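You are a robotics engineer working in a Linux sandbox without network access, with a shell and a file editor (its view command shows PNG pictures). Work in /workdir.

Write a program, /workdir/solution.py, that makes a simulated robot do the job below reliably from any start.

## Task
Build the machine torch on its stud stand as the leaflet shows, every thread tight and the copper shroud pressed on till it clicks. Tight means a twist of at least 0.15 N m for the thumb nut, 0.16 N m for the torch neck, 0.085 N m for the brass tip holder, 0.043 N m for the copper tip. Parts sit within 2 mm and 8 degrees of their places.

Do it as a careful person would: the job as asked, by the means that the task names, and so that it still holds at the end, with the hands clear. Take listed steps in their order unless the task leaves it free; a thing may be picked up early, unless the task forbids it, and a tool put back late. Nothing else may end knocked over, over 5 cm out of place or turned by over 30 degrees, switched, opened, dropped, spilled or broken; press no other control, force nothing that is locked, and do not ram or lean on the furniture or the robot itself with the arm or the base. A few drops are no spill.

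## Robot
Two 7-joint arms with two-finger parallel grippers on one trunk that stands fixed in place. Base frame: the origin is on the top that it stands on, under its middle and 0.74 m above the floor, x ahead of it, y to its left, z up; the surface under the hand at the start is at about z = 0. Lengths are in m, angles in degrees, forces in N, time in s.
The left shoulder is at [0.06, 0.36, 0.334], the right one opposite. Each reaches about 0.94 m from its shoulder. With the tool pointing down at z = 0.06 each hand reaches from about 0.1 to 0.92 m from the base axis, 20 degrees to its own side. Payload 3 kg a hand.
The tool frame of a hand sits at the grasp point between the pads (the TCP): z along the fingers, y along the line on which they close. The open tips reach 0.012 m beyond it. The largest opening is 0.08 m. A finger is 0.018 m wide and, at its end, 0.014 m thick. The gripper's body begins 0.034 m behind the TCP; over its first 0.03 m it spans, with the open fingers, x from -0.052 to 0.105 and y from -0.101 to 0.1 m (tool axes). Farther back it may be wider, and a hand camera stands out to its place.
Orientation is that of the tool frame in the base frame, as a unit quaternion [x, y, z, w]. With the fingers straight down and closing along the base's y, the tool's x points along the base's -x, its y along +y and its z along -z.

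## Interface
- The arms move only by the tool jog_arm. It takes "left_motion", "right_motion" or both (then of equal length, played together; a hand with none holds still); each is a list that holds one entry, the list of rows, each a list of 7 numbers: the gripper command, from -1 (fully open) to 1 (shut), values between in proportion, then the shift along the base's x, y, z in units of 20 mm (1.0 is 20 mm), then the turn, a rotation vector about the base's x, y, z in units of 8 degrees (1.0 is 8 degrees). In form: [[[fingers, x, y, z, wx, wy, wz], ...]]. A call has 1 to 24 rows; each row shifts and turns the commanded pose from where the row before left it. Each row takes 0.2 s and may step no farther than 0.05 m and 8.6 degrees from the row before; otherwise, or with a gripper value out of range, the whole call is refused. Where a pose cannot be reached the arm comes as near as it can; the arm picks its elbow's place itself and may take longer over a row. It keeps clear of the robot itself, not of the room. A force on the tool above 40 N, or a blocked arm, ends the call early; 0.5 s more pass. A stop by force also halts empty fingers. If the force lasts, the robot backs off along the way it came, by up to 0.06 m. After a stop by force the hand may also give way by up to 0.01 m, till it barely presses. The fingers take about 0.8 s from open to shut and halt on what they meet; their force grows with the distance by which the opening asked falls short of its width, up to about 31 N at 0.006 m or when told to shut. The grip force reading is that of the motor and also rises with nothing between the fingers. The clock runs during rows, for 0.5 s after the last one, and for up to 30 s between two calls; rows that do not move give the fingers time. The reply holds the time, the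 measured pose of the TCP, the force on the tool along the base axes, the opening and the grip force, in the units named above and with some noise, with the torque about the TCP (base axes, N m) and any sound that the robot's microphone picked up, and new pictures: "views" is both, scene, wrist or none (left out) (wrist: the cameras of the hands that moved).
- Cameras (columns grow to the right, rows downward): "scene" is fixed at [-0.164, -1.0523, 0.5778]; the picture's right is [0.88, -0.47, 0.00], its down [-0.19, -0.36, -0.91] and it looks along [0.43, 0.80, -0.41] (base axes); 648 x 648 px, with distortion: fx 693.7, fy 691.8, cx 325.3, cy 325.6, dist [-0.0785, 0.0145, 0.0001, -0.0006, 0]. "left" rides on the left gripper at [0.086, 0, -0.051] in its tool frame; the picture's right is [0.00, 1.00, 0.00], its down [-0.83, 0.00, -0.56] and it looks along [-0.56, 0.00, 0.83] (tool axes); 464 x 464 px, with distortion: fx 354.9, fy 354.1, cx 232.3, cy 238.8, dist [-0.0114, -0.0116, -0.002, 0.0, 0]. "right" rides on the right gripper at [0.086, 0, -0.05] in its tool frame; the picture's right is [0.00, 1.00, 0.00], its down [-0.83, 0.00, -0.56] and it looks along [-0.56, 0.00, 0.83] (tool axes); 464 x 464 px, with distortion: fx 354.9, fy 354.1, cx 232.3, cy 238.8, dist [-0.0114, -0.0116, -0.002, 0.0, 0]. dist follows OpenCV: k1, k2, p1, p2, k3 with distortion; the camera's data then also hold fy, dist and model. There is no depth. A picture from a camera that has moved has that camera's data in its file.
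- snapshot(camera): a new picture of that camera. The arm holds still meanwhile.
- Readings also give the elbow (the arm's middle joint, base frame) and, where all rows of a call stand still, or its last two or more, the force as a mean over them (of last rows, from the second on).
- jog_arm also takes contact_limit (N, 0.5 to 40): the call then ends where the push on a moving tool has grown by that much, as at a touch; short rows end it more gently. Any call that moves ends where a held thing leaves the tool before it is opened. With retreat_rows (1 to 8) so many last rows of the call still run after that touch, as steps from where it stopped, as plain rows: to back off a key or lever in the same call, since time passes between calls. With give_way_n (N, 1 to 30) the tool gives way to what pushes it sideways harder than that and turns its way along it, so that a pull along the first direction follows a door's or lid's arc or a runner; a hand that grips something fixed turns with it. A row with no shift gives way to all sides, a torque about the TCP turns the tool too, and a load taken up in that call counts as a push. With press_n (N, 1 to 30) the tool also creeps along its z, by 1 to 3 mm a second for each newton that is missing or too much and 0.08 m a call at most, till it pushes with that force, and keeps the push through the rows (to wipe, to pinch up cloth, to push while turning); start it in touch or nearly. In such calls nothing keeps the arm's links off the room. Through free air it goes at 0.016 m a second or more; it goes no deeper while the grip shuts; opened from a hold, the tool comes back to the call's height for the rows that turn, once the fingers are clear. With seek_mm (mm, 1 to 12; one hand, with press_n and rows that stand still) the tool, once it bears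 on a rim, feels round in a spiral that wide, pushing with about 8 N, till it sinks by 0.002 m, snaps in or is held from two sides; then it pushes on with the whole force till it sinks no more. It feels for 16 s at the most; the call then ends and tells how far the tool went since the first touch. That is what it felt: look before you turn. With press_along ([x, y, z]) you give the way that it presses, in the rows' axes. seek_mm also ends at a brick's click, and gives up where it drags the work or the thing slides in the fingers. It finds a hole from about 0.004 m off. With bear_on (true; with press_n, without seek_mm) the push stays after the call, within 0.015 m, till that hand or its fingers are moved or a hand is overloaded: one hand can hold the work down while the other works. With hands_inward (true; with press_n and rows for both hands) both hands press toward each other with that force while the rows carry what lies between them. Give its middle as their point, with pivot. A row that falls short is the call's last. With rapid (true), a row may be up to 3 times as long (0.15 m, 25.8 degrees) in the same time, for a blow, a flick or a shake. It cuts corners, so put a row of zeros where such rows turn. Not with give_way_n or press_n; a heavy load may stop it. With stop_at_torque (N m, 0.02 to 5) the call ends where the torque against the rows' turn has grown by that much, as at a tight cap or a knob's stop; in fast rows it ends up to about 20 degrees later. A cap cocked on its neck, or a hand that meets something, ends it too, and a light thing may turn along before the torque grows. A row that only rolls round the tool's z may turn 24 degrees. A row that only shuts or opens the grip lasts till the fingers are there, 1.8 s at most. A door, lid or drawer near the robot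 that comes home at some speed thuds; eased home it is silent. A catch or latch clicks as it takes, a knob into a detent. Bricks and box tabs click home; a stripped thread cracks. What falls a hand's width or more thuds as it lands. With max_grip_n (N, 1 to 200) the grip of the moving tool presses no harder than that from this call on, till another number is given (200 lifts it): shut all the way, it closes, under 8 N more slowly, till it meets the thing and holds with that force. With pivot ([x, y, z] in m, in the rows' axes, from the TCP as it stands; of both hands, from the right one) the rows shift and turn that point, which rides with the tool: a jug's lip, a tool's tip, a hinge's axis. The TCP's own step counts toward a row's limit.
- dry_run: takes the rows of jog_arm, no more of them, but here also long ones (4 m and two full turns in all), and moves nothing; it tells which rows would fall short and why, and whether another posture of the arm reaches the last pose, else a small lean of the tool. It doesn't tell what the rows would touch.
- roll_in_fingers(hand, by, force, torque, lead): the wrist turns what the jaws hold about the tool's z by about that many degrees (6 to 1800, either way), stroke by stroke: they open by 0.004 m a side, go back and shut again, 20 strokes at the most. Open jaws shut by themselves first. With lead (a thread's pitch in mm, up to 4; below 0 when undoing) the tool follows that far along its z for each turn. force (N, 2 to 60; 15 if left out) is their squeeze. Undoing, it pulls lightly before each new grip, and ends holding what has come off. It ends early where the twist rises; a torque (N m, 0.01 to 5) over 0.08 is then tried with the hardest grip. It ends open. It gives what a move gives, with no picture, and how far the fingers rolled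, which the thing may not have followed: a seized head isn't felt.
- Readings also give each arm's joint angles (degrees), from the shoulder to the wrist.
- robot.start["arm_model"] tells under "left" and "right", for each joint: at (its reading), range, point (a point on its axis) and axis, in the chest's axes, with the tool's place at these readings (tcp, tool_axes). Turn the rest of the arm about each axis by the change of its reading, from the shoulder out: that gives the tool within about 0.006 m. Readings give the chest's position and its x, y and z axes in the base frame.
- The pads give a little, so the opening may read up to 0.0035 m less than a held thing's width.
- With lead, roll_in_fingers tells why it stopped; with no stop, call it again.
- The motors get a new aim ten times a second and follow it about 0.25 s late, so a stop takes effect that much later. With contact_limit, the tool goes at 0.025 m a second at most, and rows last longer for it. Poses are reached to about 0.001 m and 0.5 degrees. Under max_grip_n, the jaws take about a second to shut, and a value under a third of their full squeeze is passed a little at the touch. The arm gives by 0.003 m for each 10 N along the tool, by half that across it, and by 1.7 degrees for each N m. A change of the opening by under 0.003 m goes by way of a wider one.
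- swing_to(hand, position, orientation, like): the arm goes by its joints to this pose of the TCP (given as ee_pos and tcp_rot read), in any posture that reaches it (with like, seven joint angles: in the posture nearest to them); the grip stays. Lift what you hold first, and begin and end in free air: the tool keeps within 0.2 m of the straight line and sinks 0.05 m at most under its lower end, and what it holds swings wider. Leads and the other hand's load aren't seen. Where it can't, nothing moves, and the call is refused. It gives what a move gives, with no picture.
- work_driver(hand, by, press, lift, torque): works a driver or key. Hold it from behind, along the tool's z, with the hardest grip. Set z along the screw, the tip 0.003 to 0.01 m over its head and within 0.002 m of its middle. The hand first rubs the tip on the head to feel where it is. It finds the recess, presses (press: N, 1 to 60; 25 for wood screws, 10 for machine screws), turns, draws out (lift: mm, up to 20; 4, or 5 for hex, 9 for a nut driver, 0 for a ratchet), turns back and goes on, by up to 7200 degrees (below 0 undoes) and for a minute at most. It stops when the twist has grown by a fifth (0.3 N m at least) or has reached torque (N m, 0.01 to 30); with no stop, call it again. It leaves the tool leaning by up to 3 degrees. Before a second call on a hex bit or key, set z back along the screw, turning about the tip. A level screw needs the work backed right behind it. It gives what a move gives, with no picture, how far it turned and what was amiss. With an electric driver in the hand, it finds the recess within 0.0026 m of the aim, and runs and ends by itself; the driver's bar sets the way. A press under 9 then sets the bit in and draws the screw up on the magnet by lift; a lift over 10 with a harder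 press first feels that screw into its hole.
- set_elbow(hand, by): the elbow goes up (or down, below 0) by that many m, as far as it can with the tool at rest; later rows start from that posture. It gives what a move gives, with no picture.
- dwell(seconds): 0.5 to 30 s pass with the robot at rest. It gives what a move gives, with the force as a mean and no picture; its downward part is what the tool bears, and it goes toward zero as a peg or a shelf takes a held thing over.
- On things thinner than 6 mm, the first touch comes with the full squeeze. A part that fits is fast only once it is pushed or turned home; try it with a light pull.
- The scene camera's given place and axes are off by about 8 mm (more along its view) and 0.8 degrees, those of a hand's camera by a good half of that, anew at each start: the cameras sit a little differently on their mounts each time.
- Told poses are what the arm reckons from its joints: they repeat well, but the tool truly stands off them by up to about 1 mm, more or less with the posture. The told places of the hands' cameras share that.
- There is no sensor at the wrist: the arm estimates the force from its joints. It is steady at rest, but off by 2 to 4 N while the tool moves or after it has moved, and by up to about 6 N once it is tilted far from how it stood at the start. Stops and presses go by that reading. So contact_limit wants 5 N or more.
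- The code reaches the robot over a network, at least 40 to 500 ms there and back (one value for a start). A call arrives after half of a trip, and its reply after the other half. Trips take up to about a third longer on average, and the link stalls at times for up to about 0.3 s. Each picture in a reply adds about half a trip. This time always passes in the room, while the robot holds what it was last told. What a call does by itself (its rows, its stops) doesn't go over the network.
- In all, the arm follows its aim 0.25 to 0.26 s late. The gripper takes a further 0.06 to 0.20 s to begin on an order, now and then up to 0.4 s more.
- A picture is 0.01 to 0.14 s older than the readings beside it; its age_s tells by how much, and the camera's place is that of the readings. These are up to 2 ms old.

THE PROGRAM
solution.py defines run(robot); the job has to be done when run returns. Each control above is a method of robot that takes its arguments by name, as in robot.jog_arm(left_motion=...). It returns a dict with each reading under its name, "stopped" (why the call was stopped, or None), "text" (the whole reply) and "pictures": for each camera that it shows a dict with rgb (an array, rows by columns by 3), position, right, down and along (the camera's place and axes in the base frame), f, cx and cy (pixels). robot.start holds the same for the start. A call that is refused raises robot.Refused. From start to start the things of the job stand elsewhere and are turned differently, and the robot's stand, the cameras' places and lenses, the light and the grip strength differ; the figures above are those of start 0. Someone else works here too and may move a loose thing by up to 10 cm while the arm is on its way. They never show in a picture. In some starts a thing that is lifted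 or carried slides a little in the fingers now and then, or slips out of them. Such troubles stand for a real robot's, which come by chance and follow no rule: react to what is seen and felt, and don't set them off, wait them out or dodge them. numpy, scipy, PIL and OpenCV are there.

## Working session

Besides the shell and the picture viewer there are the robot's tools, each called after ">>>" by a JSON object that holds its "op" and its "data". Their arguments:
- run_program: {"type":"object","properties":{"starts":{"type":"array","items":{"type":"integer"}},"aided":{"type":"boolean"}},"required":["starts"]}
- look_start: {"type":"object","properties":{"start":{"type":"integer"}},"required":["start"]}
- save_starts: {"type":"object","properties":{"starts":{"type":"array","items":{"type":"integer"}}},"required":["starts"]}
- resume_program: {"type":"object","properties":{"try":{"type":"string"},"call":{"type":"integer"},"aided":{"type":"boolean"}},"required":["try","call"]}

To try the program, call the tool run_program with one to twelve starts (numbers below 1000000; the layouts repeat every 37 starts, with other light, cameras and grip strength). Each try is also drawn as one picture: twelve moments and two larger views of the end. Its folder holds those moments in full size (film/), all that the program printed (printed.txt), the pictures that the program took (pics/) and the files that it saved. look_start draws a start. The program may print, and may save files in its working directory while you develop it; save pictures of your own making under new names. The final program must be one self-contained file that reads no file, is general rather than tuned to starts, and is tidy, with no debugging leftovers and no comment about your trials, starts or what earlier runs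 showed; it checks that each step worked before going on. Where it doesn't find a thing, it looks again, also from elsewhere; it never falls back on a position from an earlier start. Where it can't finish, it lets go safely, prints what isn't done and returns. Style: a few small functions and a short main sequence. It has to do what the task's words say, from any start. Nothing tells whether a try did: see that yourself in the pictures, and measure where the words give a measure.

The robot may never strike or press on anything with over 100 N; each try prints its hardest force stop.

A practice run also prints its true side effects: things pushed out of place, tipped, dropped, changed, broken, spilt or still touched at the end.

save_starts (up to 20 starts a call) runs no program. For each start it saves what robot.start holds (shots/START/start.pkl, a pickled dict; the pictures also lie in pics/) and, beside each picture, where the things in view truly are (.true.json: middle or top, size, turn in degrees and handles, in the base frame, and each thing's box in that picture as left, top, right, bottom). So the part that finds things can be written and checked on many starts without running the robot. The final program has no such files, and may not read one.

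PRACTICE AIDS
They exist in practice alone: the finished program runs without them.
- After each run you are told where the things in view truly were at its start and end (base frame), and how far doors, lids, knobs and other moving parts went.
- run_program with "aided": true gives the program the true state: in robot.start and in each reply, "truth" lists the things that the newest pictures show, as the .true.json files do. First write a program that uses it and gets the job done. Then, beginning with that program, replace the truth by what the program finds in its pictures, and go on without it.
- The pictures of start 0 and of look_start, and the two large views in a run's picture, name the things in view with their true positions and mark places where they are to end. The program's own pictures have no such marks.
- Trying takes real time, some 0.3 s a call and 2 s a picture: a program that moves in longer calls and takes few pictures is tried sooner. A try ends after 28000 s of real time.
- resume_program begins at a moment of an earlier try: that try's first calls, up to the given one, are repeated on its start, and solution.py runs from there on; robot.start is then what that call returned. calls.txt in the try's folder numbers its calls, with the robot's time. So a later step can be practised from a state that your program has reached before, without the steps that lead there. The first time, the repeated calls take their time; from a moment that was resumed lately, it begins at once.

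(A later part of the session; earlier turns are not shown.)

View /tmp/a.png

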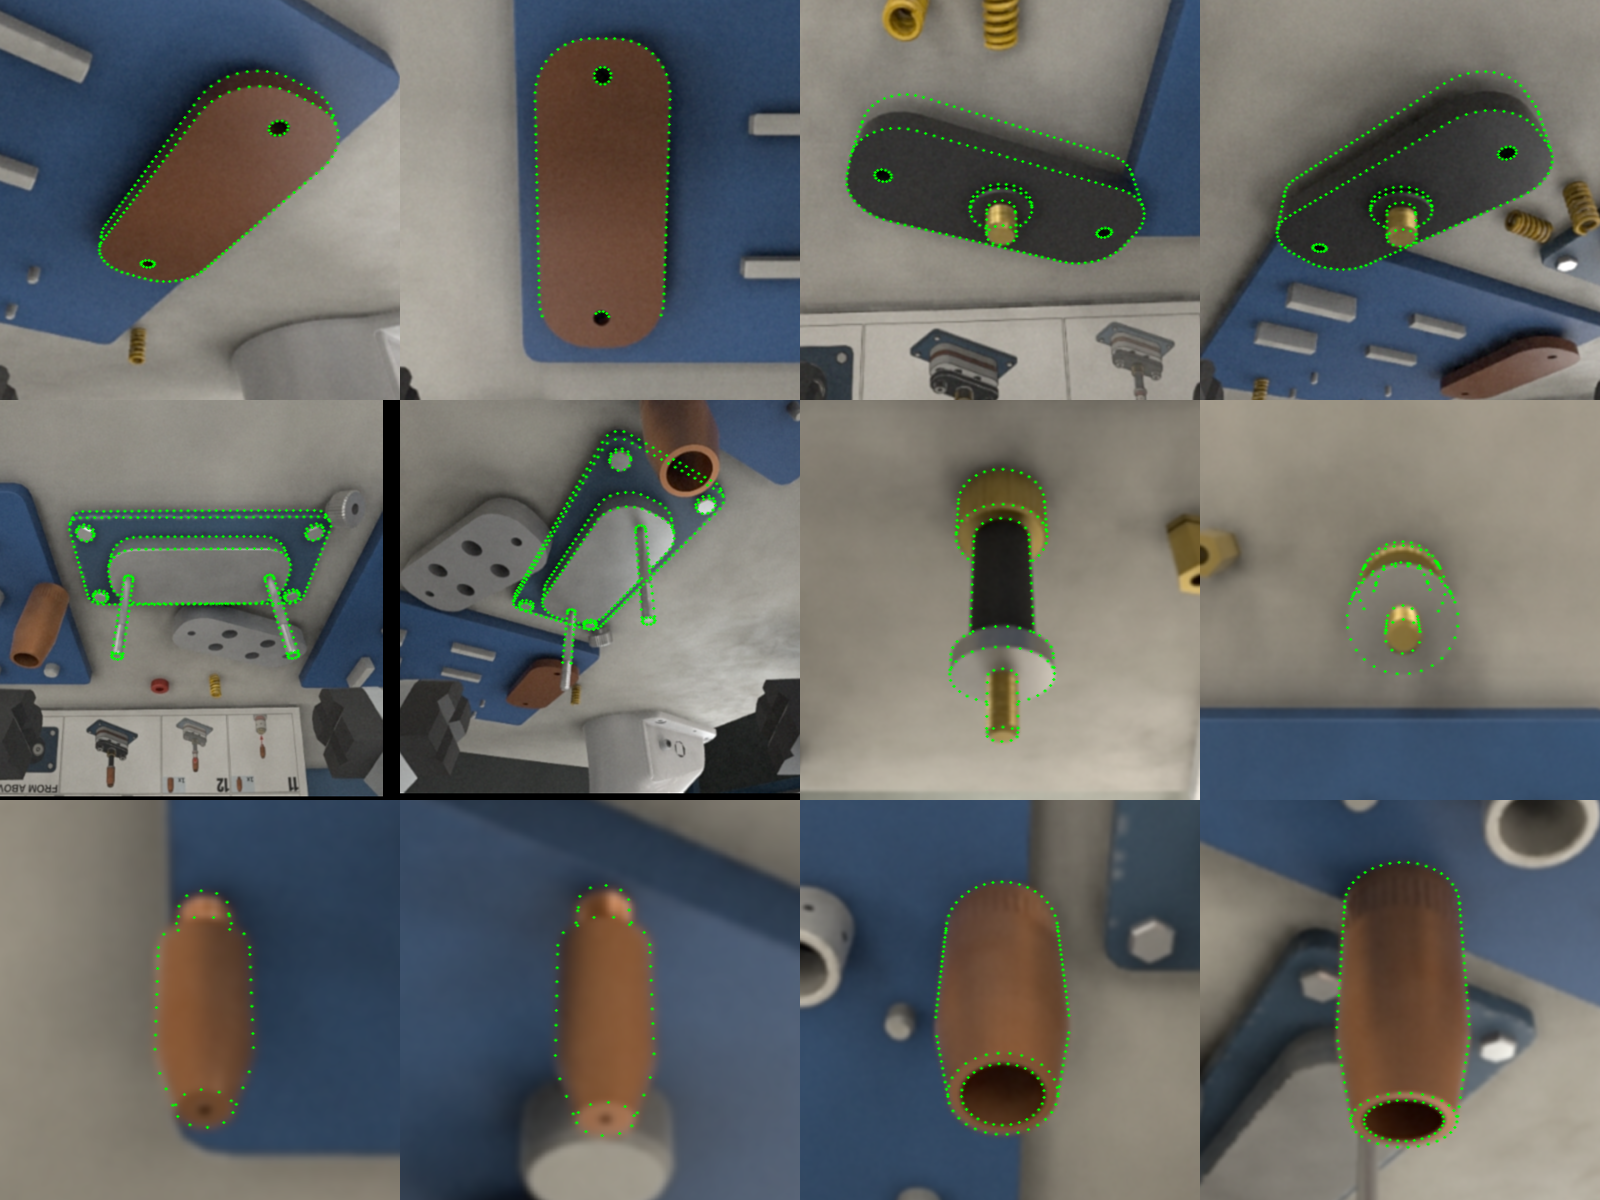

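```bash
cd /workdir && ls -la . src dev runs && wc -l src/* dev/* && cat src/a_geom.py src/b_shapes.py
```

```text
.:
total 56
drwxr-xr-x  8 agent agent  4096 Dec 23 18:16 .
drwxr-xr-x 22 root  root   4096 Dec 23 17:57 ..
drwxr-xr-x  2 agent agent  4096 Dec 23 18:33 dev
drwxr-xr-x  2 agent agent  4096 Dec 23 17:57 pics
drwxr-xr-x  6 agent agent  4096 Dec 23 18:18 runs
drwxr-xr-x 43 agent agent  4096 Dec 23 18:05 shots
-rw-r--r--  1 agent agent 24434 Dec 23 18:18 solution.py
drwxr-xr-x  2 agent agent  4096 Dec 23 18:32 src
drwxr-xr-x  3 agent agent  4096 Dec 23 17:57 start0

dev:
total 56
drwxr-xr-x 2 agent agent 4096 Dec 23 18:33 .
drwxr-xr-x 8 agent agent 4096 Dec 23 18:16 ..
-rw-r--r-- 1 agent agent 4346 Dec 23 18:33 dims.py
-rw-r--r-- 1 agent agent 3191 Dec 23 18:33 dims2.py
-rw-r--r-- 1 agent agent  850 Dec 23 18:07 e1.py
-rw-r--r-- 1 agent agent 1089 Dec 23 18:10 e2.py
-rw-r--r-- 1 agent agent 3114 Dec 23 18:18 e3.py
-rw-r--r-- 1 agent agent 1784 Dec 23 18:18 harness.py
-rw-r--r-- 1 agent agent 3672 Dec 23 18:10 lib0.py
-rw-r--r-- 1 agent agent  719 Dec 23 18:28 load.py
-rw-r--r-- 1 agent agent  491 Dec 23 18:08 mont.py
-rw-r--r-- 1 agent agent  338 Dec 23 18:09 truth.py
-rw-r--r-- 1 agent agent 1183 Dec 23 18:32 viz.py

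runs:
total 24
drwxr-xr-x 6 agent agent 4096 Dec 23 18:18 .
drwxr-xr-x 8 agent agent 4096 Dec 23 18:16 ..
drwxr-xr-x 4 agent agent 4096 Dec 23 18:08 004_start1
drwxr-xr-x 4 agent agent 4096 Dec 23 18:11 005_start1
drwxr-xr-x 4 agent agent 4096 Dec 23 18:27 006_start3
drwxr-xr-x 4 agent agent 4096 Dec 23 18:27 006_start33

src:
total 44
drwxr-xr-x 2 agent agent  4096 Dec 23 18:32 .
drwxr-xr-x 8 agent agent  4096 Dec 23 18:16 ..
-rw-r--r-- 1 agent agent  2045 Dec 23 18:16 a_geom.py
-rw-r--r-- 1 agent agent  7002 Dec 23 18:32 b_shapes.py
-rw-r--r-- 1 agent agent  5218 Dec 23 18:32 c_vision.py
-rw-r--r-- 1 agent agent 15203 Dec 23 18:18 d_arm.py
   81 src/a_geom.py
  151 src/b_shapes.py
   99 src/c_vision.py
  305 src/d_arm.py
   56 dev/dims.py
   51 dev/dims2.py
   16 dev/e1.py
   24 dev/e2.py
   51 dev/e3.py
   27 dev/harness.py
   71 dev/lib0.py
   19 dev/load.py
   10 dev/mont.py
    9 dev/truth.py
   21 dev/viz.py
  991 total
"""Builds the machine torch on its stud stand, by the leaflet's twelve steps."""
import math
from dataclasses import dataclass, field, replace

import cv2
import numpy as np
from scipy.optimize import least_squares
from scipy.spatial.transform import Rotation

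UP = np.array([0.0, 0.0, 1.0])
MM = 0.001


class Failed(Exception):
    """A step could not be carried out."""


# ------------------------------------------------------------------ geometry

def unit(v):
    v = np.asarray(v, float)
    return v / np.maximum(np.linalg.norm(v, axis=-1, keepdims=True), 1e-12)


def turn(axis, degrees):
    return Rotation.from_rotvec(unit(axis) * degrees, degrees=True).as_matrix()


def turn_of(R):
    """The rotation vector of R, in degrees."""
    return Rotation.from_matrix(R).as_rotvec(degrees=True)


def angle(a, b):
    return math.degrees(math.acos(np.clip(unit(a) @ unit(b), -1, 1)))


def shortest_turn(a, b):
    axis = np.cross(a, b)
    if np.linalg.norm(axis) < 1e-9:
        axis = np.cross(a, [0.3, 0.5, 0.8])
    return turn(axis, angle(a, b))


def heading(degrees):
    return np.array([math.cos(math.radians(degrees)), math.sin(math.radians(degrees)), 0.0])


def pose(p=(0, 0, 0), R=np.eye(3)):
    T = np.eye(4)
    T[:3, :3], T[:3, 3] = R, p
    return T


def frame(p, z, x):
    """The pose at p with the given z axis and its x axis as near to x as can be."""
    z = unit(z)
    y = unit(np.cross(z, x))
    return pose(p, np.column_stack([np.cross(y, z), y, z]))


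def inv(T):
    return np.linalg.inv(T)


def apply(T, points):
    return np.asarray(points) @ T[:3, :3].T + T[:3, 3]


def shifted(T, by):
    return pose(T[:3, 3] + by, T[:3, :3])


def nudged(T, step):
    """T shifted by step[:3] and turned about its own origin by step[3:] (radians)."""
    return pose(T[:3, 3] + step[:3], cv2.Rodrigues(np.asarray(step[3:], float))[0] @ T[:3, :3])


def apart(A, B):
    """Distance and angle between two poses."""
    return np.linalg.norm(A[:3, 3] - B[:3, 3]), np.linalg.norm(turn_of(A[:3, :3] @ B[:3, :3].T))

# ------------------------------------------------------------------ shapes

@dataclass(frozen=True)
class Solid:
    """A prism or cone along z. Its outline is a rounded rectangle (a circle where a = b = 0) or a hexagon."""
    colour: str
    z0: float
    z1: float
    r0: float
    r1: float
    a: float = 0.0
    b: float = 0.0
    x: float = 0.0
    y: float = 0.0
    hexagon: bool = False

    def distance(self, P):
        u, v = np.abs(P[..., 0] - self.x), np.abs(P[..., 1] - self.y)
        if self.hexagon:
            across = np.maximum(u, 0.5 * u + 0.866 * v)
        else:
            across = np.hypot(np.maximum(u - self.a, 0), np.maximum(v - self.b, 0))
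        t = np.clip((P[..., 2] - self.z0) / (self.z1 - self.z0), 0, 1)
        side = across - self.r0 - t * (self.r1 - self.r0)
        end = np.maximum(self.z0 - P[..., 2], P[..., 2] - self.z1)
        return np.hypot(np.maximum(side, 0), np.maximum(end, 0)) + np.minimum(np.maximum(side, end), 0)

    def outermost(self, normals, z):
        """The points of the side, at heights z, that lie farthest along the level normals."""
        r = self.r0 + (z - self.z0) / (self.z1 - self.z0) * (self.r1 - self.r0)
        if self.hexagon:
            corner = (np.floor(np.arctan2(normals[:, 1], normals[:, 0]) / (np.pi / 3)) + 0.5) * np.pi / 3
            normals = np.column_stack([np.cos(corner), np.sin(corner)]) / 0.866
        xy = normals * np.reshape(r, (-1, 1)) + np.sign(normals) * [self.a, self.b] + [self.x, self.y]
        return np.column_stack([xy, np.broadcast_to(z, len(xy))])

    def outline(self, z, step):
        """Evenly spaced points round the side at height z, and the tangents there."""
        turns = (np.arange(181) + 0.5) * np.pi / 90
        corners = self.outermost(np.column_stack([np.cos(turns), np.sin(turns)]), z)
        along = np.r_[0, np.cumsum(np.linalg.norm(np.diff(corners, axis=0), axis=1) + 1e-12)]
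        count = max(10, round(along[-1] / step))
        s = (np.arange(count) + 0.5) / count * along[-1]
        here, ahead = (np.column_stack([np.interp(s + d, along, c) for c in corners.T]) for d in (0, 1e-5))
        return here, unit(ahead - here)

    def flanks(self, eye, step):
        """Points and tangents of the two lines along which the side turns away from the eye."""
        z = self.z0 + (self.z1 - self.z0) * np.linspace(0, 1, 2 * max(1, round((self.z1 - self.z0) / step)) + 1)[1::2]
        turns = (np.arange(180) + 0.5) * np.pi / 90
        normals = np.column_stack([np.cos(turns), np.sin(turns)])
        slope = (self.r0 - self.r1) / (self.z1 - self.z0)
        to_eye = eye - self.outermost(normals, self.z0)
        facing = (to_eye[:, :2] * normals).sum(1) + slope * to_eye[:, 2] > 0
        rims = normals[facing != np.roll(facing, 1)]
        ends = [self.outermost(rims, height) for height in (self.z0, self.z1)]
        return self.outermost(np.repeat(rims, len(z), 0), np.tile(z, len(rims))), np.repeat(unit(ends[1] - ends[0]), len(z), 0)


def rod(colour, z0, z1, d0, d1=None, x=0, y=0, hexagon=False):
    return Solid(colour, *(v * MM for v in (z0, z1, d0 / 2, (d1 or d0) / 2, 0, 0, x, y)), hexagon)


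def slab(colour, z0, z1, length, width, r, x=0, y=0):
    return Solid(colour, *(v * MM for v in (z0, z1, r, r, length / 2 - r, width / 2 - r, x, y)))


def hole(z, d, x=0, y=0):
    """The mouth of a hole in a level face."""
    return rod("", z, z + 1, d, x=x, y=y)


class Shape:
    """Solids and hole mouths, with sample points on their edges and faces."""

    def __init__(self, solids, holes=()):
        self.solids, self.holes = solids, holes
        self.height = max(s.z1 for s in solids)
        self.radius = max(math.hypot(abs(s.x) + s.a, abs(s.y) + s.b) + max(s.r0, s.r1) for s in solids)
        self.step = max(2 * MM, self.radius / 20, self.height / 28)
        levels = [(s, z, r) for s in solids for z, r in ((s.z0, s.r0), (s.z1, s.r1))]
        keys = [(s.x, s.y, s.a, s.colour, z, r) for s, z, r in levels]
        lines = [s.outline(z, self.step) for (s, z, _), key in zip(levels, keys) if keys.count(key) == 1]
        lines += [h.outline(h.z0, min(self.step, 1.6 * MM)) for h in holes]
        self.edges, self.tangents = (np.vstack(part) for part in zip(*lines))
        faces = [(self.face_points(s), s.colour) for s in solids]
        self.skin = np.vstack([points for points, _ in faces])
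        self.colours = np.array([colour for points, colour in faces for _ in points])

    def face_points(self, s):
        step = 1.6 * self.step
        heights = np.linspace(s.z0, s.z1, 2 * max(1, round((s.z1 - s.z0) / step)) + 1)[1::2]
        points = [s.outline(z, step)[0] for z in heights]
        for z, r in ((s.z0, s.r0), (s.z1, s.r1)):
            for inset in np.arange(1.3 * MM, min(r + s.b, r + s.a), step):
                inner = max(r - inset, 0.5 * MM)
                less = inset - (r - inner)
                points.append(replace(s, r0=inner, r1=inner, a=max(s.a - less, 0), b=max(s.b - less, 0)).outline(z, step)[0])
        points = np.vstack(points)
        covers = [other for other in self.solids if other is not s] + [replace(h, z0=h.z0 - MM) for h in self.holes]
        return points[np.all([c.distance(points) > 0.5 * MM for c in covers] + [np.ones(len(points))], axis=0)]

    def distance(self, P):
        return np.min([s.distance(P) for s in self.solids], axis=0)

    def hides(self, points, eye):
        """Which of its own points the shape hides from the eye."""
        depths = np.array([0.8, 2, 4, 6.5, 10, 14, 19, 25, 32, 40, 52])[:, None, None] * MM
        return (self.distance(points + depths * unit(eye - points)) < -0.12 * MM).any(0)

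    def seen_from(self, eye):
        """The edge points with their tangents, and the face points with their colours, that the eye sees."""
        lines = [(self.edges, self.tangents)] + [s.flanks(eye, self.step) for s in self.solids]
        edges, tangents = (np.vstack(part) for part in zip(*lines))
        shown = ~self.hides(np.vstack([edges, self.skin]), eye)
        a, b = shown[:len(edges)], shown[len(edges):]
        return edges[a], tangents[a], self.skin[b], self.colours[b]


@dataclass(eq=False)
class Thing:
    kind: str
    T: np.ndarray
    score: float = 0.0

    @property
    def shape(self):
        return SHAPES[self.kind]

    @property
    def axis(self):
        return self.T[:3, 2]

    @property
    def middle(self):
        return self.at(self.shape.height / 2)

    def at(self, z, x=0.0, y=0.0):
        return apply(self.T, [x, y, z])

    def distance(self, P, within=0.05):
        """How far the points are from it, up to the given bound."""
        result = np.full(P.shape[:-1], within)
        local = apply(inv(self.T), P)
        near = ((np.abs(local[..., :2]).max(-1) < self.shape.radius + within)
                & (local[..., 2] < self.shape.height + within))
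        if near.any():
            result[near] = np.minimum(within, self.shape.distance(local[near]))
        return result
```

```bash
cd /workdir && cat src/c_vision.py src/d_arm.py
```

```text
# ------------------------------------------------------------------ pictures

def sample(image, xy):
    """The image's values at the points (any leading shape), interpolated."""
    flat = np.asarray(xy, np.float32).reshape(-1, 2)
    grid = np.resize(flat, (math.ceil(max(len(flat), 1) / 1000), 1000, 2))
    values = cv2.remap(image, grid, None, cv2.INTER_LINEAR, borderMode=cv2.BORDER_REPLICATE)
    return values.reshape(-1, *image.shape[2:])[:len(flat)].reshape(*xy.shape[:-1], *image.shape[2:])


class View:
    """A picture of a hand's camera, with the camera's corrected pose."""

    def __init__(self, picture, mount, white):
        self.told = frame(picture["position"], picture["along"], picture["right"])
        self.T = self.told @ mount
        self.focal, self.centre = np.array([picture["f"], picture["fy"]]), np.array([picture["cx"], picture["cy"]])
        self.dist = np.array(picture["dist"], float)
        self.rgb = cv2.GaussianBlur(picture["rgb"].astype(np.float32) / np.float32(white), (0, 0), 0.7)
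        self.size = self.rgb.shape[0]
        r, g, b = cv2.split(np.sqrt(self.rgb + np.float32(0.05)))
        self.tones = cv2.merge([(r + g + b) / 3, 1.2 * (r - g), 1.2 * ((r + g) / 2 - b)])
        self.free = np.ones(self.rgb.shape[:2], np.float32)   # 0 where the robot is in the way

    @property
    def eye(self):
        return self.T[:3, 3]

    def project(self, P):
        local = (P - self.eye) @ self.T[:3, :3]
        xy = np.clip(local[..., :2] / np.maximum(local[..., 2:], 1e-3), -1.3, 1.3)
        k1, k2, p1, p2, _ = self.dist
        rr = (xy * xy).sum(-1, keepdims=True)
        bent = xy * (1 + rr * (k1 + rr * k2) + 2 * (xy @ [p2, p1])[..., None]) + rr * [p2, p1]
        return bent * self.focal + self.centre

    def rays(self, xy):
        K = np.array([[self.focal[0], 0, self.centre[0]], [0, self.focal[1], self.centre[1]], [0, 0, 1]])
        flat = cv2.undistortPoints(np.asarray(xy, float).reshape(-1, 1, 2), K, self.dist)[:, 0]
        return np.column_stack([flat, np.ones(len(flat))]) @ self.T[:3, :3].T

    def at_height(self, xy, z):
        rays = self.rays(xy)
        return self.eye + rays * (z - self.eye[2]) / np.minimum(rays[:, 2:], -1e-3)

    def shows(self, xy, border=3):
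        return (xy.min(-1) > border) & (xy.max(-1) < self.size - 1 - border) & (sample(self.free, xy) > 0.99)

    def pixels_per_metre(self, point):
        return self.focal[0] / max((point - self.eye) @ self.T[:3, 2], 0.01)

    def edges_of(self, thing):
        """The thing's edge points in sight: in the room, in the picture, and their normals there."""
        edges, tangents, _, _ = thing.shape.seen_from(apply(inv(thing.T), self.eye))
        P = apply(thing.T, edges)
        xy = self.project(P)
        along = unit(self.project(P + 1e-4 * tangents @ thing.T[:3, :3].T) - xy)
        keep = self.shows(xy)
        return P[keep], xy[keep], along[keep] @ [[0, 1], [-1, 0]]

    def find_edges(self, xy, normals, width):
        """For each point, the offset along its normal to the likeliest edge, and how clear that edge is (0 to 1)."""
        offsets = np.arange(-width - 1, width + 1.01, 0.5)
        line = xy[:, None] + offsets[:, None] * normals[:, None]
        aside = (normals @ [[0, 1], [-1, 0]])[:, None]
        profile = sum(sample(self.tones, line + k * aside) for k in (-1, 0, 1)) / 3
        slope = np.linalg.norm(profile[:, 2:] - profile[:, :-2], axis=2)
        left, middle, right = slope[:, :-2], slope[:, 1:-1], slope[:, 2:]
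        offsets = offsets[2:-2]
        merit = np.sqrt(middle) * (middle >= left) * (middle >= right) * np.exp(-0.7 * (offsets / width) ** 2)
        best = np.arange(len(xy)), merit.argmax(1)
        l, m, r = left[best], middle[best], right[best]
        between = np.clip(0.25 * (l - r) / np.minimum(l - 2 * m + r, -1e-9), -0.3, 0.3)
        return offsets[best[1]] + between, (merit[best] > 0) * m * m / (m * m + EDGE * EDGE)


EDGE = 0.018   # the change of tone over a pixel that counts as half an edge


def fit(thing, views, widths=(5, 3, 3, 2, 2, 1.5), spread=(0.02, 20)):
    """The thing moved so that its edges lie on those in the views. spread: how far it may be off (m, degrees)."""
    prior = np.repeat([spread[0], math.radians(spread[1])], 3) ** -2.0 if len(spread) == 2 else np.asarray(spread) ** -2.0
    centre = pose([0, 0, thing.shape.height / 2])
    start = T = thing.T @ centre
    for width in widths:
        H = np.diag(prior)
        g = prior * np.r_[start[:3, 3] - T[:3, 3], np.radians(turn_of(start[:3, :3] @ T[:3, :3].T))]
        for view in views:
            P, xy, normals = view.edges_of(Thing(thing.kind, T @ inv(centre)))
            if len(P) < 5:
                continue
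            offsets, clear = view.find_edges(xy, normals, width)
            push = np.column_stack([((view.project(P + 1e-4 * e) - xy) * normals).sum(1) * 1e4 for e in np.eye(3)])
            J = np.hstack([push, np.cross(P - T[:3, 3], push)])
            weights = clear / (1 + (offsets / (0.35 * width)) ** 2)
            H, g = H + J.T @ (weights[:, None] * J), g + J.T @ (weights * offsets)
        T = nudged(T, np.linalg.solve(H, g))
    return Thing(thing.kind, T @ inv(centre))

# ------------------------------------------------------------------ arms

def balls(xs, ys, zs, r):
    return [(x * MM, y * MM, z * MM, r * MM) for x in xs for y in ys for z in zs]


HAND_BALLS = np.array(
    balls((-9, 9), range(-88, 89, 16), (-46,), 13) + balls((0,), range(-80, 81, 20), (-62, -82), 23)
    + balls((-41,), (-12, 0, 12), (-44, -56), 13) + balls((92,), (0,), (-56,), 24) + balls((55,), (0,), (-74,), 14)
    + balls((0,), (0,), (-130, -165, -200, -240), 47) + balls((0,), (60,), (-123,), 30))
FINGER_BALLS = np.array(
    balls((-6, 0, 6), (3, 7, 11), (9,), 3) + balls((-5, 5), (4, 10), (3, -4), 4.3)
    + balls((-4, 4), (12,), (-13,), 6.5) + balls((-4, 4), (16,), (-21,), 6.5) + balls((-4, 4), (20,), (-29,), 6.5))
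POST_BALLS = np.array(balls((0,), (0,), (20, 60), 50) + balls((50,), (0,), (80,), 35)
                      + balls((-10,), (0,), range(100, 900, 40), 32))
LINK_RADII = np.array([80, 88, 64, 64, 62, 62, 62, 60, 60, 60, 60, 60, 58, 58, 58, 40, 40, 40, 53, 56]) * MM
TRUNK_LINKS, WRIST_LINKS = 10, 15   # balls before the first never meet the table; the hand may meet them


def gripper_balls(gap):
    finger = FINGER_BALLS + [0, gap / 2, 0, 0]
    return np.vstack([finger, finger * [1, -1, 1, 1], HAND_BALLS])


def ball_gap(a, ra, b, rb):
    """The least gap between two sets of balls, for each posture of a batch."""
    square = (a * a).sum(-1)[..., :, None] + (b * b).sum(-1)[..., None, :] - 2 * a @ np.swapaxes(b, -1, -2)
    return (np.sqrt(np.maximum(square, 0)) - ra[:, None] - rb).min(axis=(-1, -2))


class Chain:
    """The kinematics of one arm, for batches of postures (joint angles in degrees)."""

    def __init__(self, model, chest):
        self.zero = np.array(model["at"])
        self.low, self.high = np.array(model["range"]).T
        self.points = apply(chest, model["point"])
        self.axes = unit(np.array(model["axis"]) @ chest[:3, :3].T)
        x, _, z = np.array(model["tool_axes"])
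        self.tool = chest @ frame(model["tcp"], z, x)

    def forward(self, Q):
        """Tool poses, joint points and joint axes."""
        turns = np.radians(np.atleast_2d(Q) - self.zero)[:, :, None, None]
        T = np.tile(np.eye(4), (len(turns), 1, 1))
        points, axes = [], []
        for i, (point, axis) in enumerate(zip(self.points, self.axes)):
            points.append(T[:, :3, :3] @ point + T[:, :3, 3])
            axes.append(T[:, :3, :3] @ axis)
            K = np.zeros((4, 4))
            K[:3, :3], K[:3, 3] = np.cross(np.eye(3), axis), np.cross(point, axis)
            T = T @ (np.eye(4) + np.sin(turns[:, i]) * K + (1 - np.cos(turns[:, i])) * (K @ K))
        return T @ self.tool, np.stack(points, 1), np.stack(axes, 1)

    def solve(self, goals, Q, rounds=4, free=False):
        """Postures near Q that reach the goals, and which of them do. If free, the last joint may wrap round."""
        Q = np.array(Q, float)
        for i in range(rounds + 1):
            T, points, axes = self.forward(Q)
            twist = Rotation.from_matrix(goals[:, :3, :3] @ np.swapaxes(T[:, :3, :3], 1, 2)).as_rotvec()
            error = np.hstack([goals[:, :3, 3] - T[:, :3, 3], 0.3 * twist])
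            if i == rounds:
                break
            J = np.concatenate([np.cross(axes, T[:, None, :3, 3] - points), 0.3 * axes], axis=2)
            eased = J * np.array([1, 1, 0.05 if free else 1, 1, 1, 1, 1])[:, None]
            square = np.swapaxes(J, 1, 2) @ eased + 1e-4 * np.eye(6)
            step = np.degrees(eased @ np.linalg.solve(square, error[..., None]))[..., 0]
            Q += step * np.minimum(1, 35 / np.maximum(np.abs(step).max(1, keepdims=True), 1e-9))
            Q[:, :6] = np.clip(Q[:, :6], self.low[:6] + 2, self.high[:6] - 2)
        if free:
            middle = (self.low[6] + self.high[6]) / 2
            Q[:, 6] = (Q[:, 6] - middle + 180) % 360 - 180 + middle
        return Q, (np.linalg.norm(error, axis=1) < 0.4 * MM) & (self.slack(Q) > 1.5)

    def slack(self, Q):
        return np.minimum(Q - self.low, self.high - Q).min(-1)

    def postures(self, goals, bends=(0, -35, 35, -75, 75)):
        """Postures for each goal with several places of the elbow: (index of the goal, posture)."""
        index = np.repeat(np.arange(len(goals)), len(bends))
        bend = np.tile(bends, len(goals))
        wrist = goals[index, :3, 3] - 0.2 * goals[index, :3, 2] - self.points[1]
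        bearing = np.degrees(np.arctan2(wrist[:, 1], wrist[:, 0])) * self.axes[0, 2]
        Q = np.tile([0.0, 15, 0, 120, 0, 50, 0], (len(index), 1))
        Q[:, 0], Q[:, 2] = bearing - 0.7 * bend, bend
        T = self.forward(Q)[0]
        x = np.einsum("nij,ni->nj", T[:, :3, :3], goals[index, :3, 0])
        Q[:, 6] += np.degrees(np.arctan2(x[:, 1], x[:, 0])) * np.sign(self.axes[6] @ self.tool[:3, 2])
        Q, good = self.solve(goals[index], Q, rounds=18, free=True)
        return index[good], Q[good]

    def links(self, Q):
        """Tool poses and the middles of the balls that stand for the links, from the foot to the wrist."""
        T, P, A = self.forward(Q)
        shoulder, upper, elbow, wrist = P[:, 1], P[:, 2], P[:, 3], P[:, 5]
        fore = wrist + ((elbow - wrist) * A[:, 4]).sum(1, keepdims=True) * A[:, 4]
        foot = shoulder * [1, 1, 0]
        middles = [foot + [0, 0, 0.05], foot + [-0.08, 0, 0.05], foot + 0.14 * UP, foot + 0.21 * UP]
        middles += [shoulder + s * A[:, 1] for s in (-0.07, 0, 0.07)]
        middles += [shoulder + t * (upper - shoulder) for t in (0.35, 0.55, 0.75)]
        middles += [elbow + s * A[:, 3] for s in (-0.055, 0.055)]
        middles += [fore + t * (wrist - fore) for t in (0.15, 0.3, 0.43)]
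        middles += [fore + t * (wrist - fore) + 0.075 * A[:, 5] for t in (0.55, 0.7, 0.85)]
        middles += [wrist + s * A[:, 5] for s in (0.08, 0.02)]
        return T, np.stack(middles, 1)


class Arm:
    """One arm: its readings, what it holds, how near it comes to things, and its moves."""

    def __init__(self, cell, side):
        self.cell, self.side = cell, side
        start = cell.readings
        self.chain = Chain(start["arm_model"][side], pose(start["chest position"], np.array(start["chest axes"]).T))
        self.foot = self.chain.points[1] * [1, 1, 0]
        self.opening = self.gap
        self.load = None        # the held thing, with its pose in the tool frame
        self.mount = np.eye(4)  # the camera's true pose in the frame of its told one

    def reading(self, name):
        return np.array(self.cell.readings[f"{self.side}_{name}"])

    @property
    def q(self):
        return self.reading("joint angles")

    @property
    def T(self):
        return pose(self.reading("ee_pos"), Rotation.from_quat(self.reading("tcp_rot")).as_matrix())

    @property
    def gap(self):
        return float(self.reading("finger_gap"))

    @property
    def other(self):
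        return next(arm for arm in self.cell.arms if arm is not self)

    def body(self, Q, gap):
        """Middles and radii of the balls of the links and the gripper."""
        T, links = self.chain.links(Q)
        hand = gripper_balls(gap)
        middles = hand[:, :3] @ np.swapaxes(T[:, :3, :3], 1, 2) + T[:, None, :3, 3]
        return np.concatenate([links, middles], axis=1), np.r_[LINK_RADII, hand[:, 3]]

    def robot_gap(self, Q, other_q=None):
        """The gap to the robot's own body, for each posture."""
        P, r = self.body(Q, self.opening)
        big = r > 0.012
        big[len(LINK_RADII):len(LINK_RADII) + 2 * len(FINGER_BALLS):6] = True
        P, r = P[:, big], r[big]
        theirs, their_r = self.other.body(self.other.q if other_q is None else other_q, self.other.opening)
        fixed, fixed_r = np.vstack([theirs[0, big], POST_BALLS[:, :3]]), np.r_[their_r[big], POST_BALLS[:, 3]]
        own = ball_gap(P[:, :TRUNK_LINKS - 1], r[:TRUNK_LINKS - 1], P[:, WRIST_LINKS + 1:], r[WRIST_LINKS + 1:])
        return np.minimum(own, ball_gap(P[:, 7:], r[7:], fixed, fixed_r))

    def room_gap(self, Q, gap=None, skip=()):
        """The gap of the arm and its load to the table and the things on it, for each posture."""
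        P, r = self.body(Q, self.opening if gap is None else gap)
        P, r = P[:, TRUNK_LINKS:], r[TRUNK_LINKS:]
        if self.load is not None and self.load not in skip:
            T = self.chain.forward(Q)[0] @ self.load.T
            skin = self.load.shape.skin
            P = np.concatenate([P, skin @ np.swapaxes(T[:, :3, :3], 1, 2) + T[:, None, :3, 3]], axis=1)
            r = np.r_[r, np.zeros(len(skin))]
        return (self.cell.distance(P, skip, 0.1) - r).min(1)

    # -- moves

    def rows(self, goal, speed=1.0):
        T = self.T
        shift, twist = goal[:3, 3] - T[:3, 3], turn_of(goal[:3, :3] @ T[:3, :3].T)
        n = max(1, math.ceil(max(np.linalg.norm(shift) / 0.03, np.linalg.norm(twist) / 8) / speed))
        return [[1 - self.opening / 0.04, *(shift / n / 0.02).tolist(), *(twist / n / 8).tolist()]] * n

    def jog(self, rows, **options):
        for i in range(0, len(rows), 24):
            reply = self.cell.call("jog_arm", **{self.side + "_motion": [rows[i:i + 24]]}, **options)
            if reply["stopped"]:
                break
        return reply

    def slide(self, goal, speed=1.0, **options):
        """Goes straight to the goal."""
        return self.jog(self.rows(goal, speed), **options)

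    def set_fingers(self, opening, **options):
        self.opening = float(np.clip(opening, 0, 0.08))
        return self.jog([[1 - self.opening / 0.04, 0, 0, 0, 0, 0, 0]], **options)

    def follow(self, Q, goals, steps=5):
        """The postures in which the arm gets from Q straight to the goals, and which of them it reaches."""
        T = self.chain.forward(Q)[0]
        twist = Rotation.from_matrix(goals[:, :3, :3] @ np.swapaxes(T[:, :3, :3], 1, 2)).as_rotvec()
        good, trail = np.ones(len(T), bool), []
        for t in np.linspace(0, 1, steps + 1)[1:]:
            between = T + t * (goals - T)
            between[:, :3, :3] = Rotation.from_rotvec(t * twist).as_matrix() @ T[:, :3, :3]
            Q, reached = self.chain.solve(between, np.atleast_2d(Q), rounds=3)
            good &= reached
            trail.append(Q)
        return np.stack(trail, 1), good

    def margin(self, Q):
        """By how much the postures keep clearer than a free move needs."""
        return np.minimum(self.room_gap(Q) - 0.02, self.robot_gap(Q) - 0.02)

    def leg_is_clear(self, a, b):
        Q = np.linspace(a, b, 3 + int(np.abs(b - a).max() / 2.5))
        T = self.chain.forward(Q)[0]
        z, margin = T[:, 2, 3], self.margin(Q)
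        from_end = [np.linalg.norm(T[:, :3, 3] - T[i, :3, 3], axis=1) for i in (0, -1)]
        need = np.minimum(0, np.minimum(margin[0] + 0.2 * from_end[0], margin[-1] + 0.2 * from_end[1]) - 0.002)
        return (margin >= need).all() and z.min() > min(z[0], z[-1]) - 0.04

    def stations(self, q):
        """Postures above q, by way of which the arm may leave or reach it."""
        T = self.chain.forward(q)[0][0]
        toward = unit((self.foot + [0.35, 0, 0] - T[:3, 3]) * [1, 1, 0])
        goals = np.array([shifted(T, h * (UP + k * toward)) for h in (0.04, 0.08, 0.14, 0.22, 0.32) for k in (0, 0.6)])
        trail, good = self.follow(np.tile(q, (len(goals), 1)), goals)
        return [s for s in trail[good, -1] if self.margin(s)[0] > 0 and self.leg_is_clear(q, s)]

    def route(self, goal):
        """Postures that lead to the goal by clear legs, or None."""
        q = self.q
        if self.leg_is_clear(q, goal):
            return [goal]
        starts, ends = [q] + self.stations(q), [goal] + self.stations(goal)
        pairs = sorted(((i, j) for i in range(len(starts)) for j in range(len(ends))), key=lambda ij: max(ij) + sum(ij))
        for i, j in pairs[1:40]:
            if self.leg_is_clear(starts[i], ends[j]):
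                return [starts[i]] * (i > 0) + [ends[j]] * (j > 0) + [goal]
        middle = (starts[-1] + ends[-1]) / 2 + [0, -15, 0, -15, 0, 15, 0]
        vias = middle + np.random.default_rng(0).normal(0, 25, (80, 7))
        for via in vias[(self.chain.slack(vias) > 5) & (self.margin(vias) > 0)]:
            if self.leg_is_clear(starts[-1], via) and self.leg_is_clear(via, ends[-1]):
                return starts[1:][-1:] + [via] + ends[1:][-1:] + [goal]
        return None

    def travel(self, goal):
        """Swings to the posture by a clear way. Tells whether it got there."""
        route = self.route(goal)
        if route is None:
            return False
        for end in route:
            q = self.q
            legs = math.ceil(np.abs((end - q) / [50, 50, 50, 50, 70, 70, 150]).max())
            for stop in np.linspace(q, end, legs + 1)[1:]:
                T = self.chain.forward(stop)[0][0]
                try:
                    reply = self.cell.call("swing_to", hand=self.side, position=T[:3, 3].tolist(), like=stop.tolist(),
                                           orientation=Rotation.from_matrix(T[:3, :3]).as_quat().tolist())
                except self.cell.robot.Refused:
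                    return False
                if reply["stopped"]:
                    return False
        return True

    def effort(self, Q):
        """What speaks against each posture: a long way, a joint near its end, the elbow far to one side."""
        way = np.abs((Q - self.q) * [1, 1, 1, 1, 0.6, 0.6, 0.35]).max(1)
        return way / 100 + np.maximum(0, 12 - self.chain.slack(Q)) / 12 + np.abs(Q[:, 2]) / 80

    def go_to_any(self, goals, costs=None):
        """Travels to the easiest of the goals that is clear. Gives its index, or None."""
        goals = np.array(goals)
        index, Q = self.chain.postures(goals)
        trail, near = self.follow(np.tile(self.q, (len(goals), 1)), goals)
        index, Q = np.r_[index, np.flatnonzero(near)], np.vstack([Q, trail[near, -1]])
        if not len(Q):
            return None
        cost = self.effort(Q) + (0 if costs is None else np.asarray(costs)[index])
        cost[self.margin(Q) < -0.005] = np.inf
        for k in np.argsort(cost)[:5]:
            if np.isfinite(cost[k]) and self.travel(Q[k]):
                return index[k]
        return None

    def park_posture(self):
        return np.array([-75, -35, 0, 130, 0, 80, -45.0])

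    def park(self):
        if np.abs(self.q - self.park_posture()).max() > 10 and not self.travel(self.park_posture()):
            raise Failed(f"the {self.side} arm finds no way to its resting place")


class Cell:
    """The robot and what is known of the things around it."""

    def __init__(self, robot):
        self.robot, self.readings = robot, dict(robot.start)
        self.things = []
        self.arms = [Arm(self, "left"), Arm(self, "right")]

    def call(self, name, **arguments):
        reply = getattr(self.robot, name)(**arguments)
        self.readings.update(reply)
        return reply

    def distance(self, P, skip=(), within=0.05):
        """How far the points are from the table, the wall behind it and the things."""
        gaps = [thing.distance(P, within) for thing in self.things if thing not in skip]
        return np.min(gaps + [P[..., 2], 0.74 - P[..., 0]], axis=0)
```

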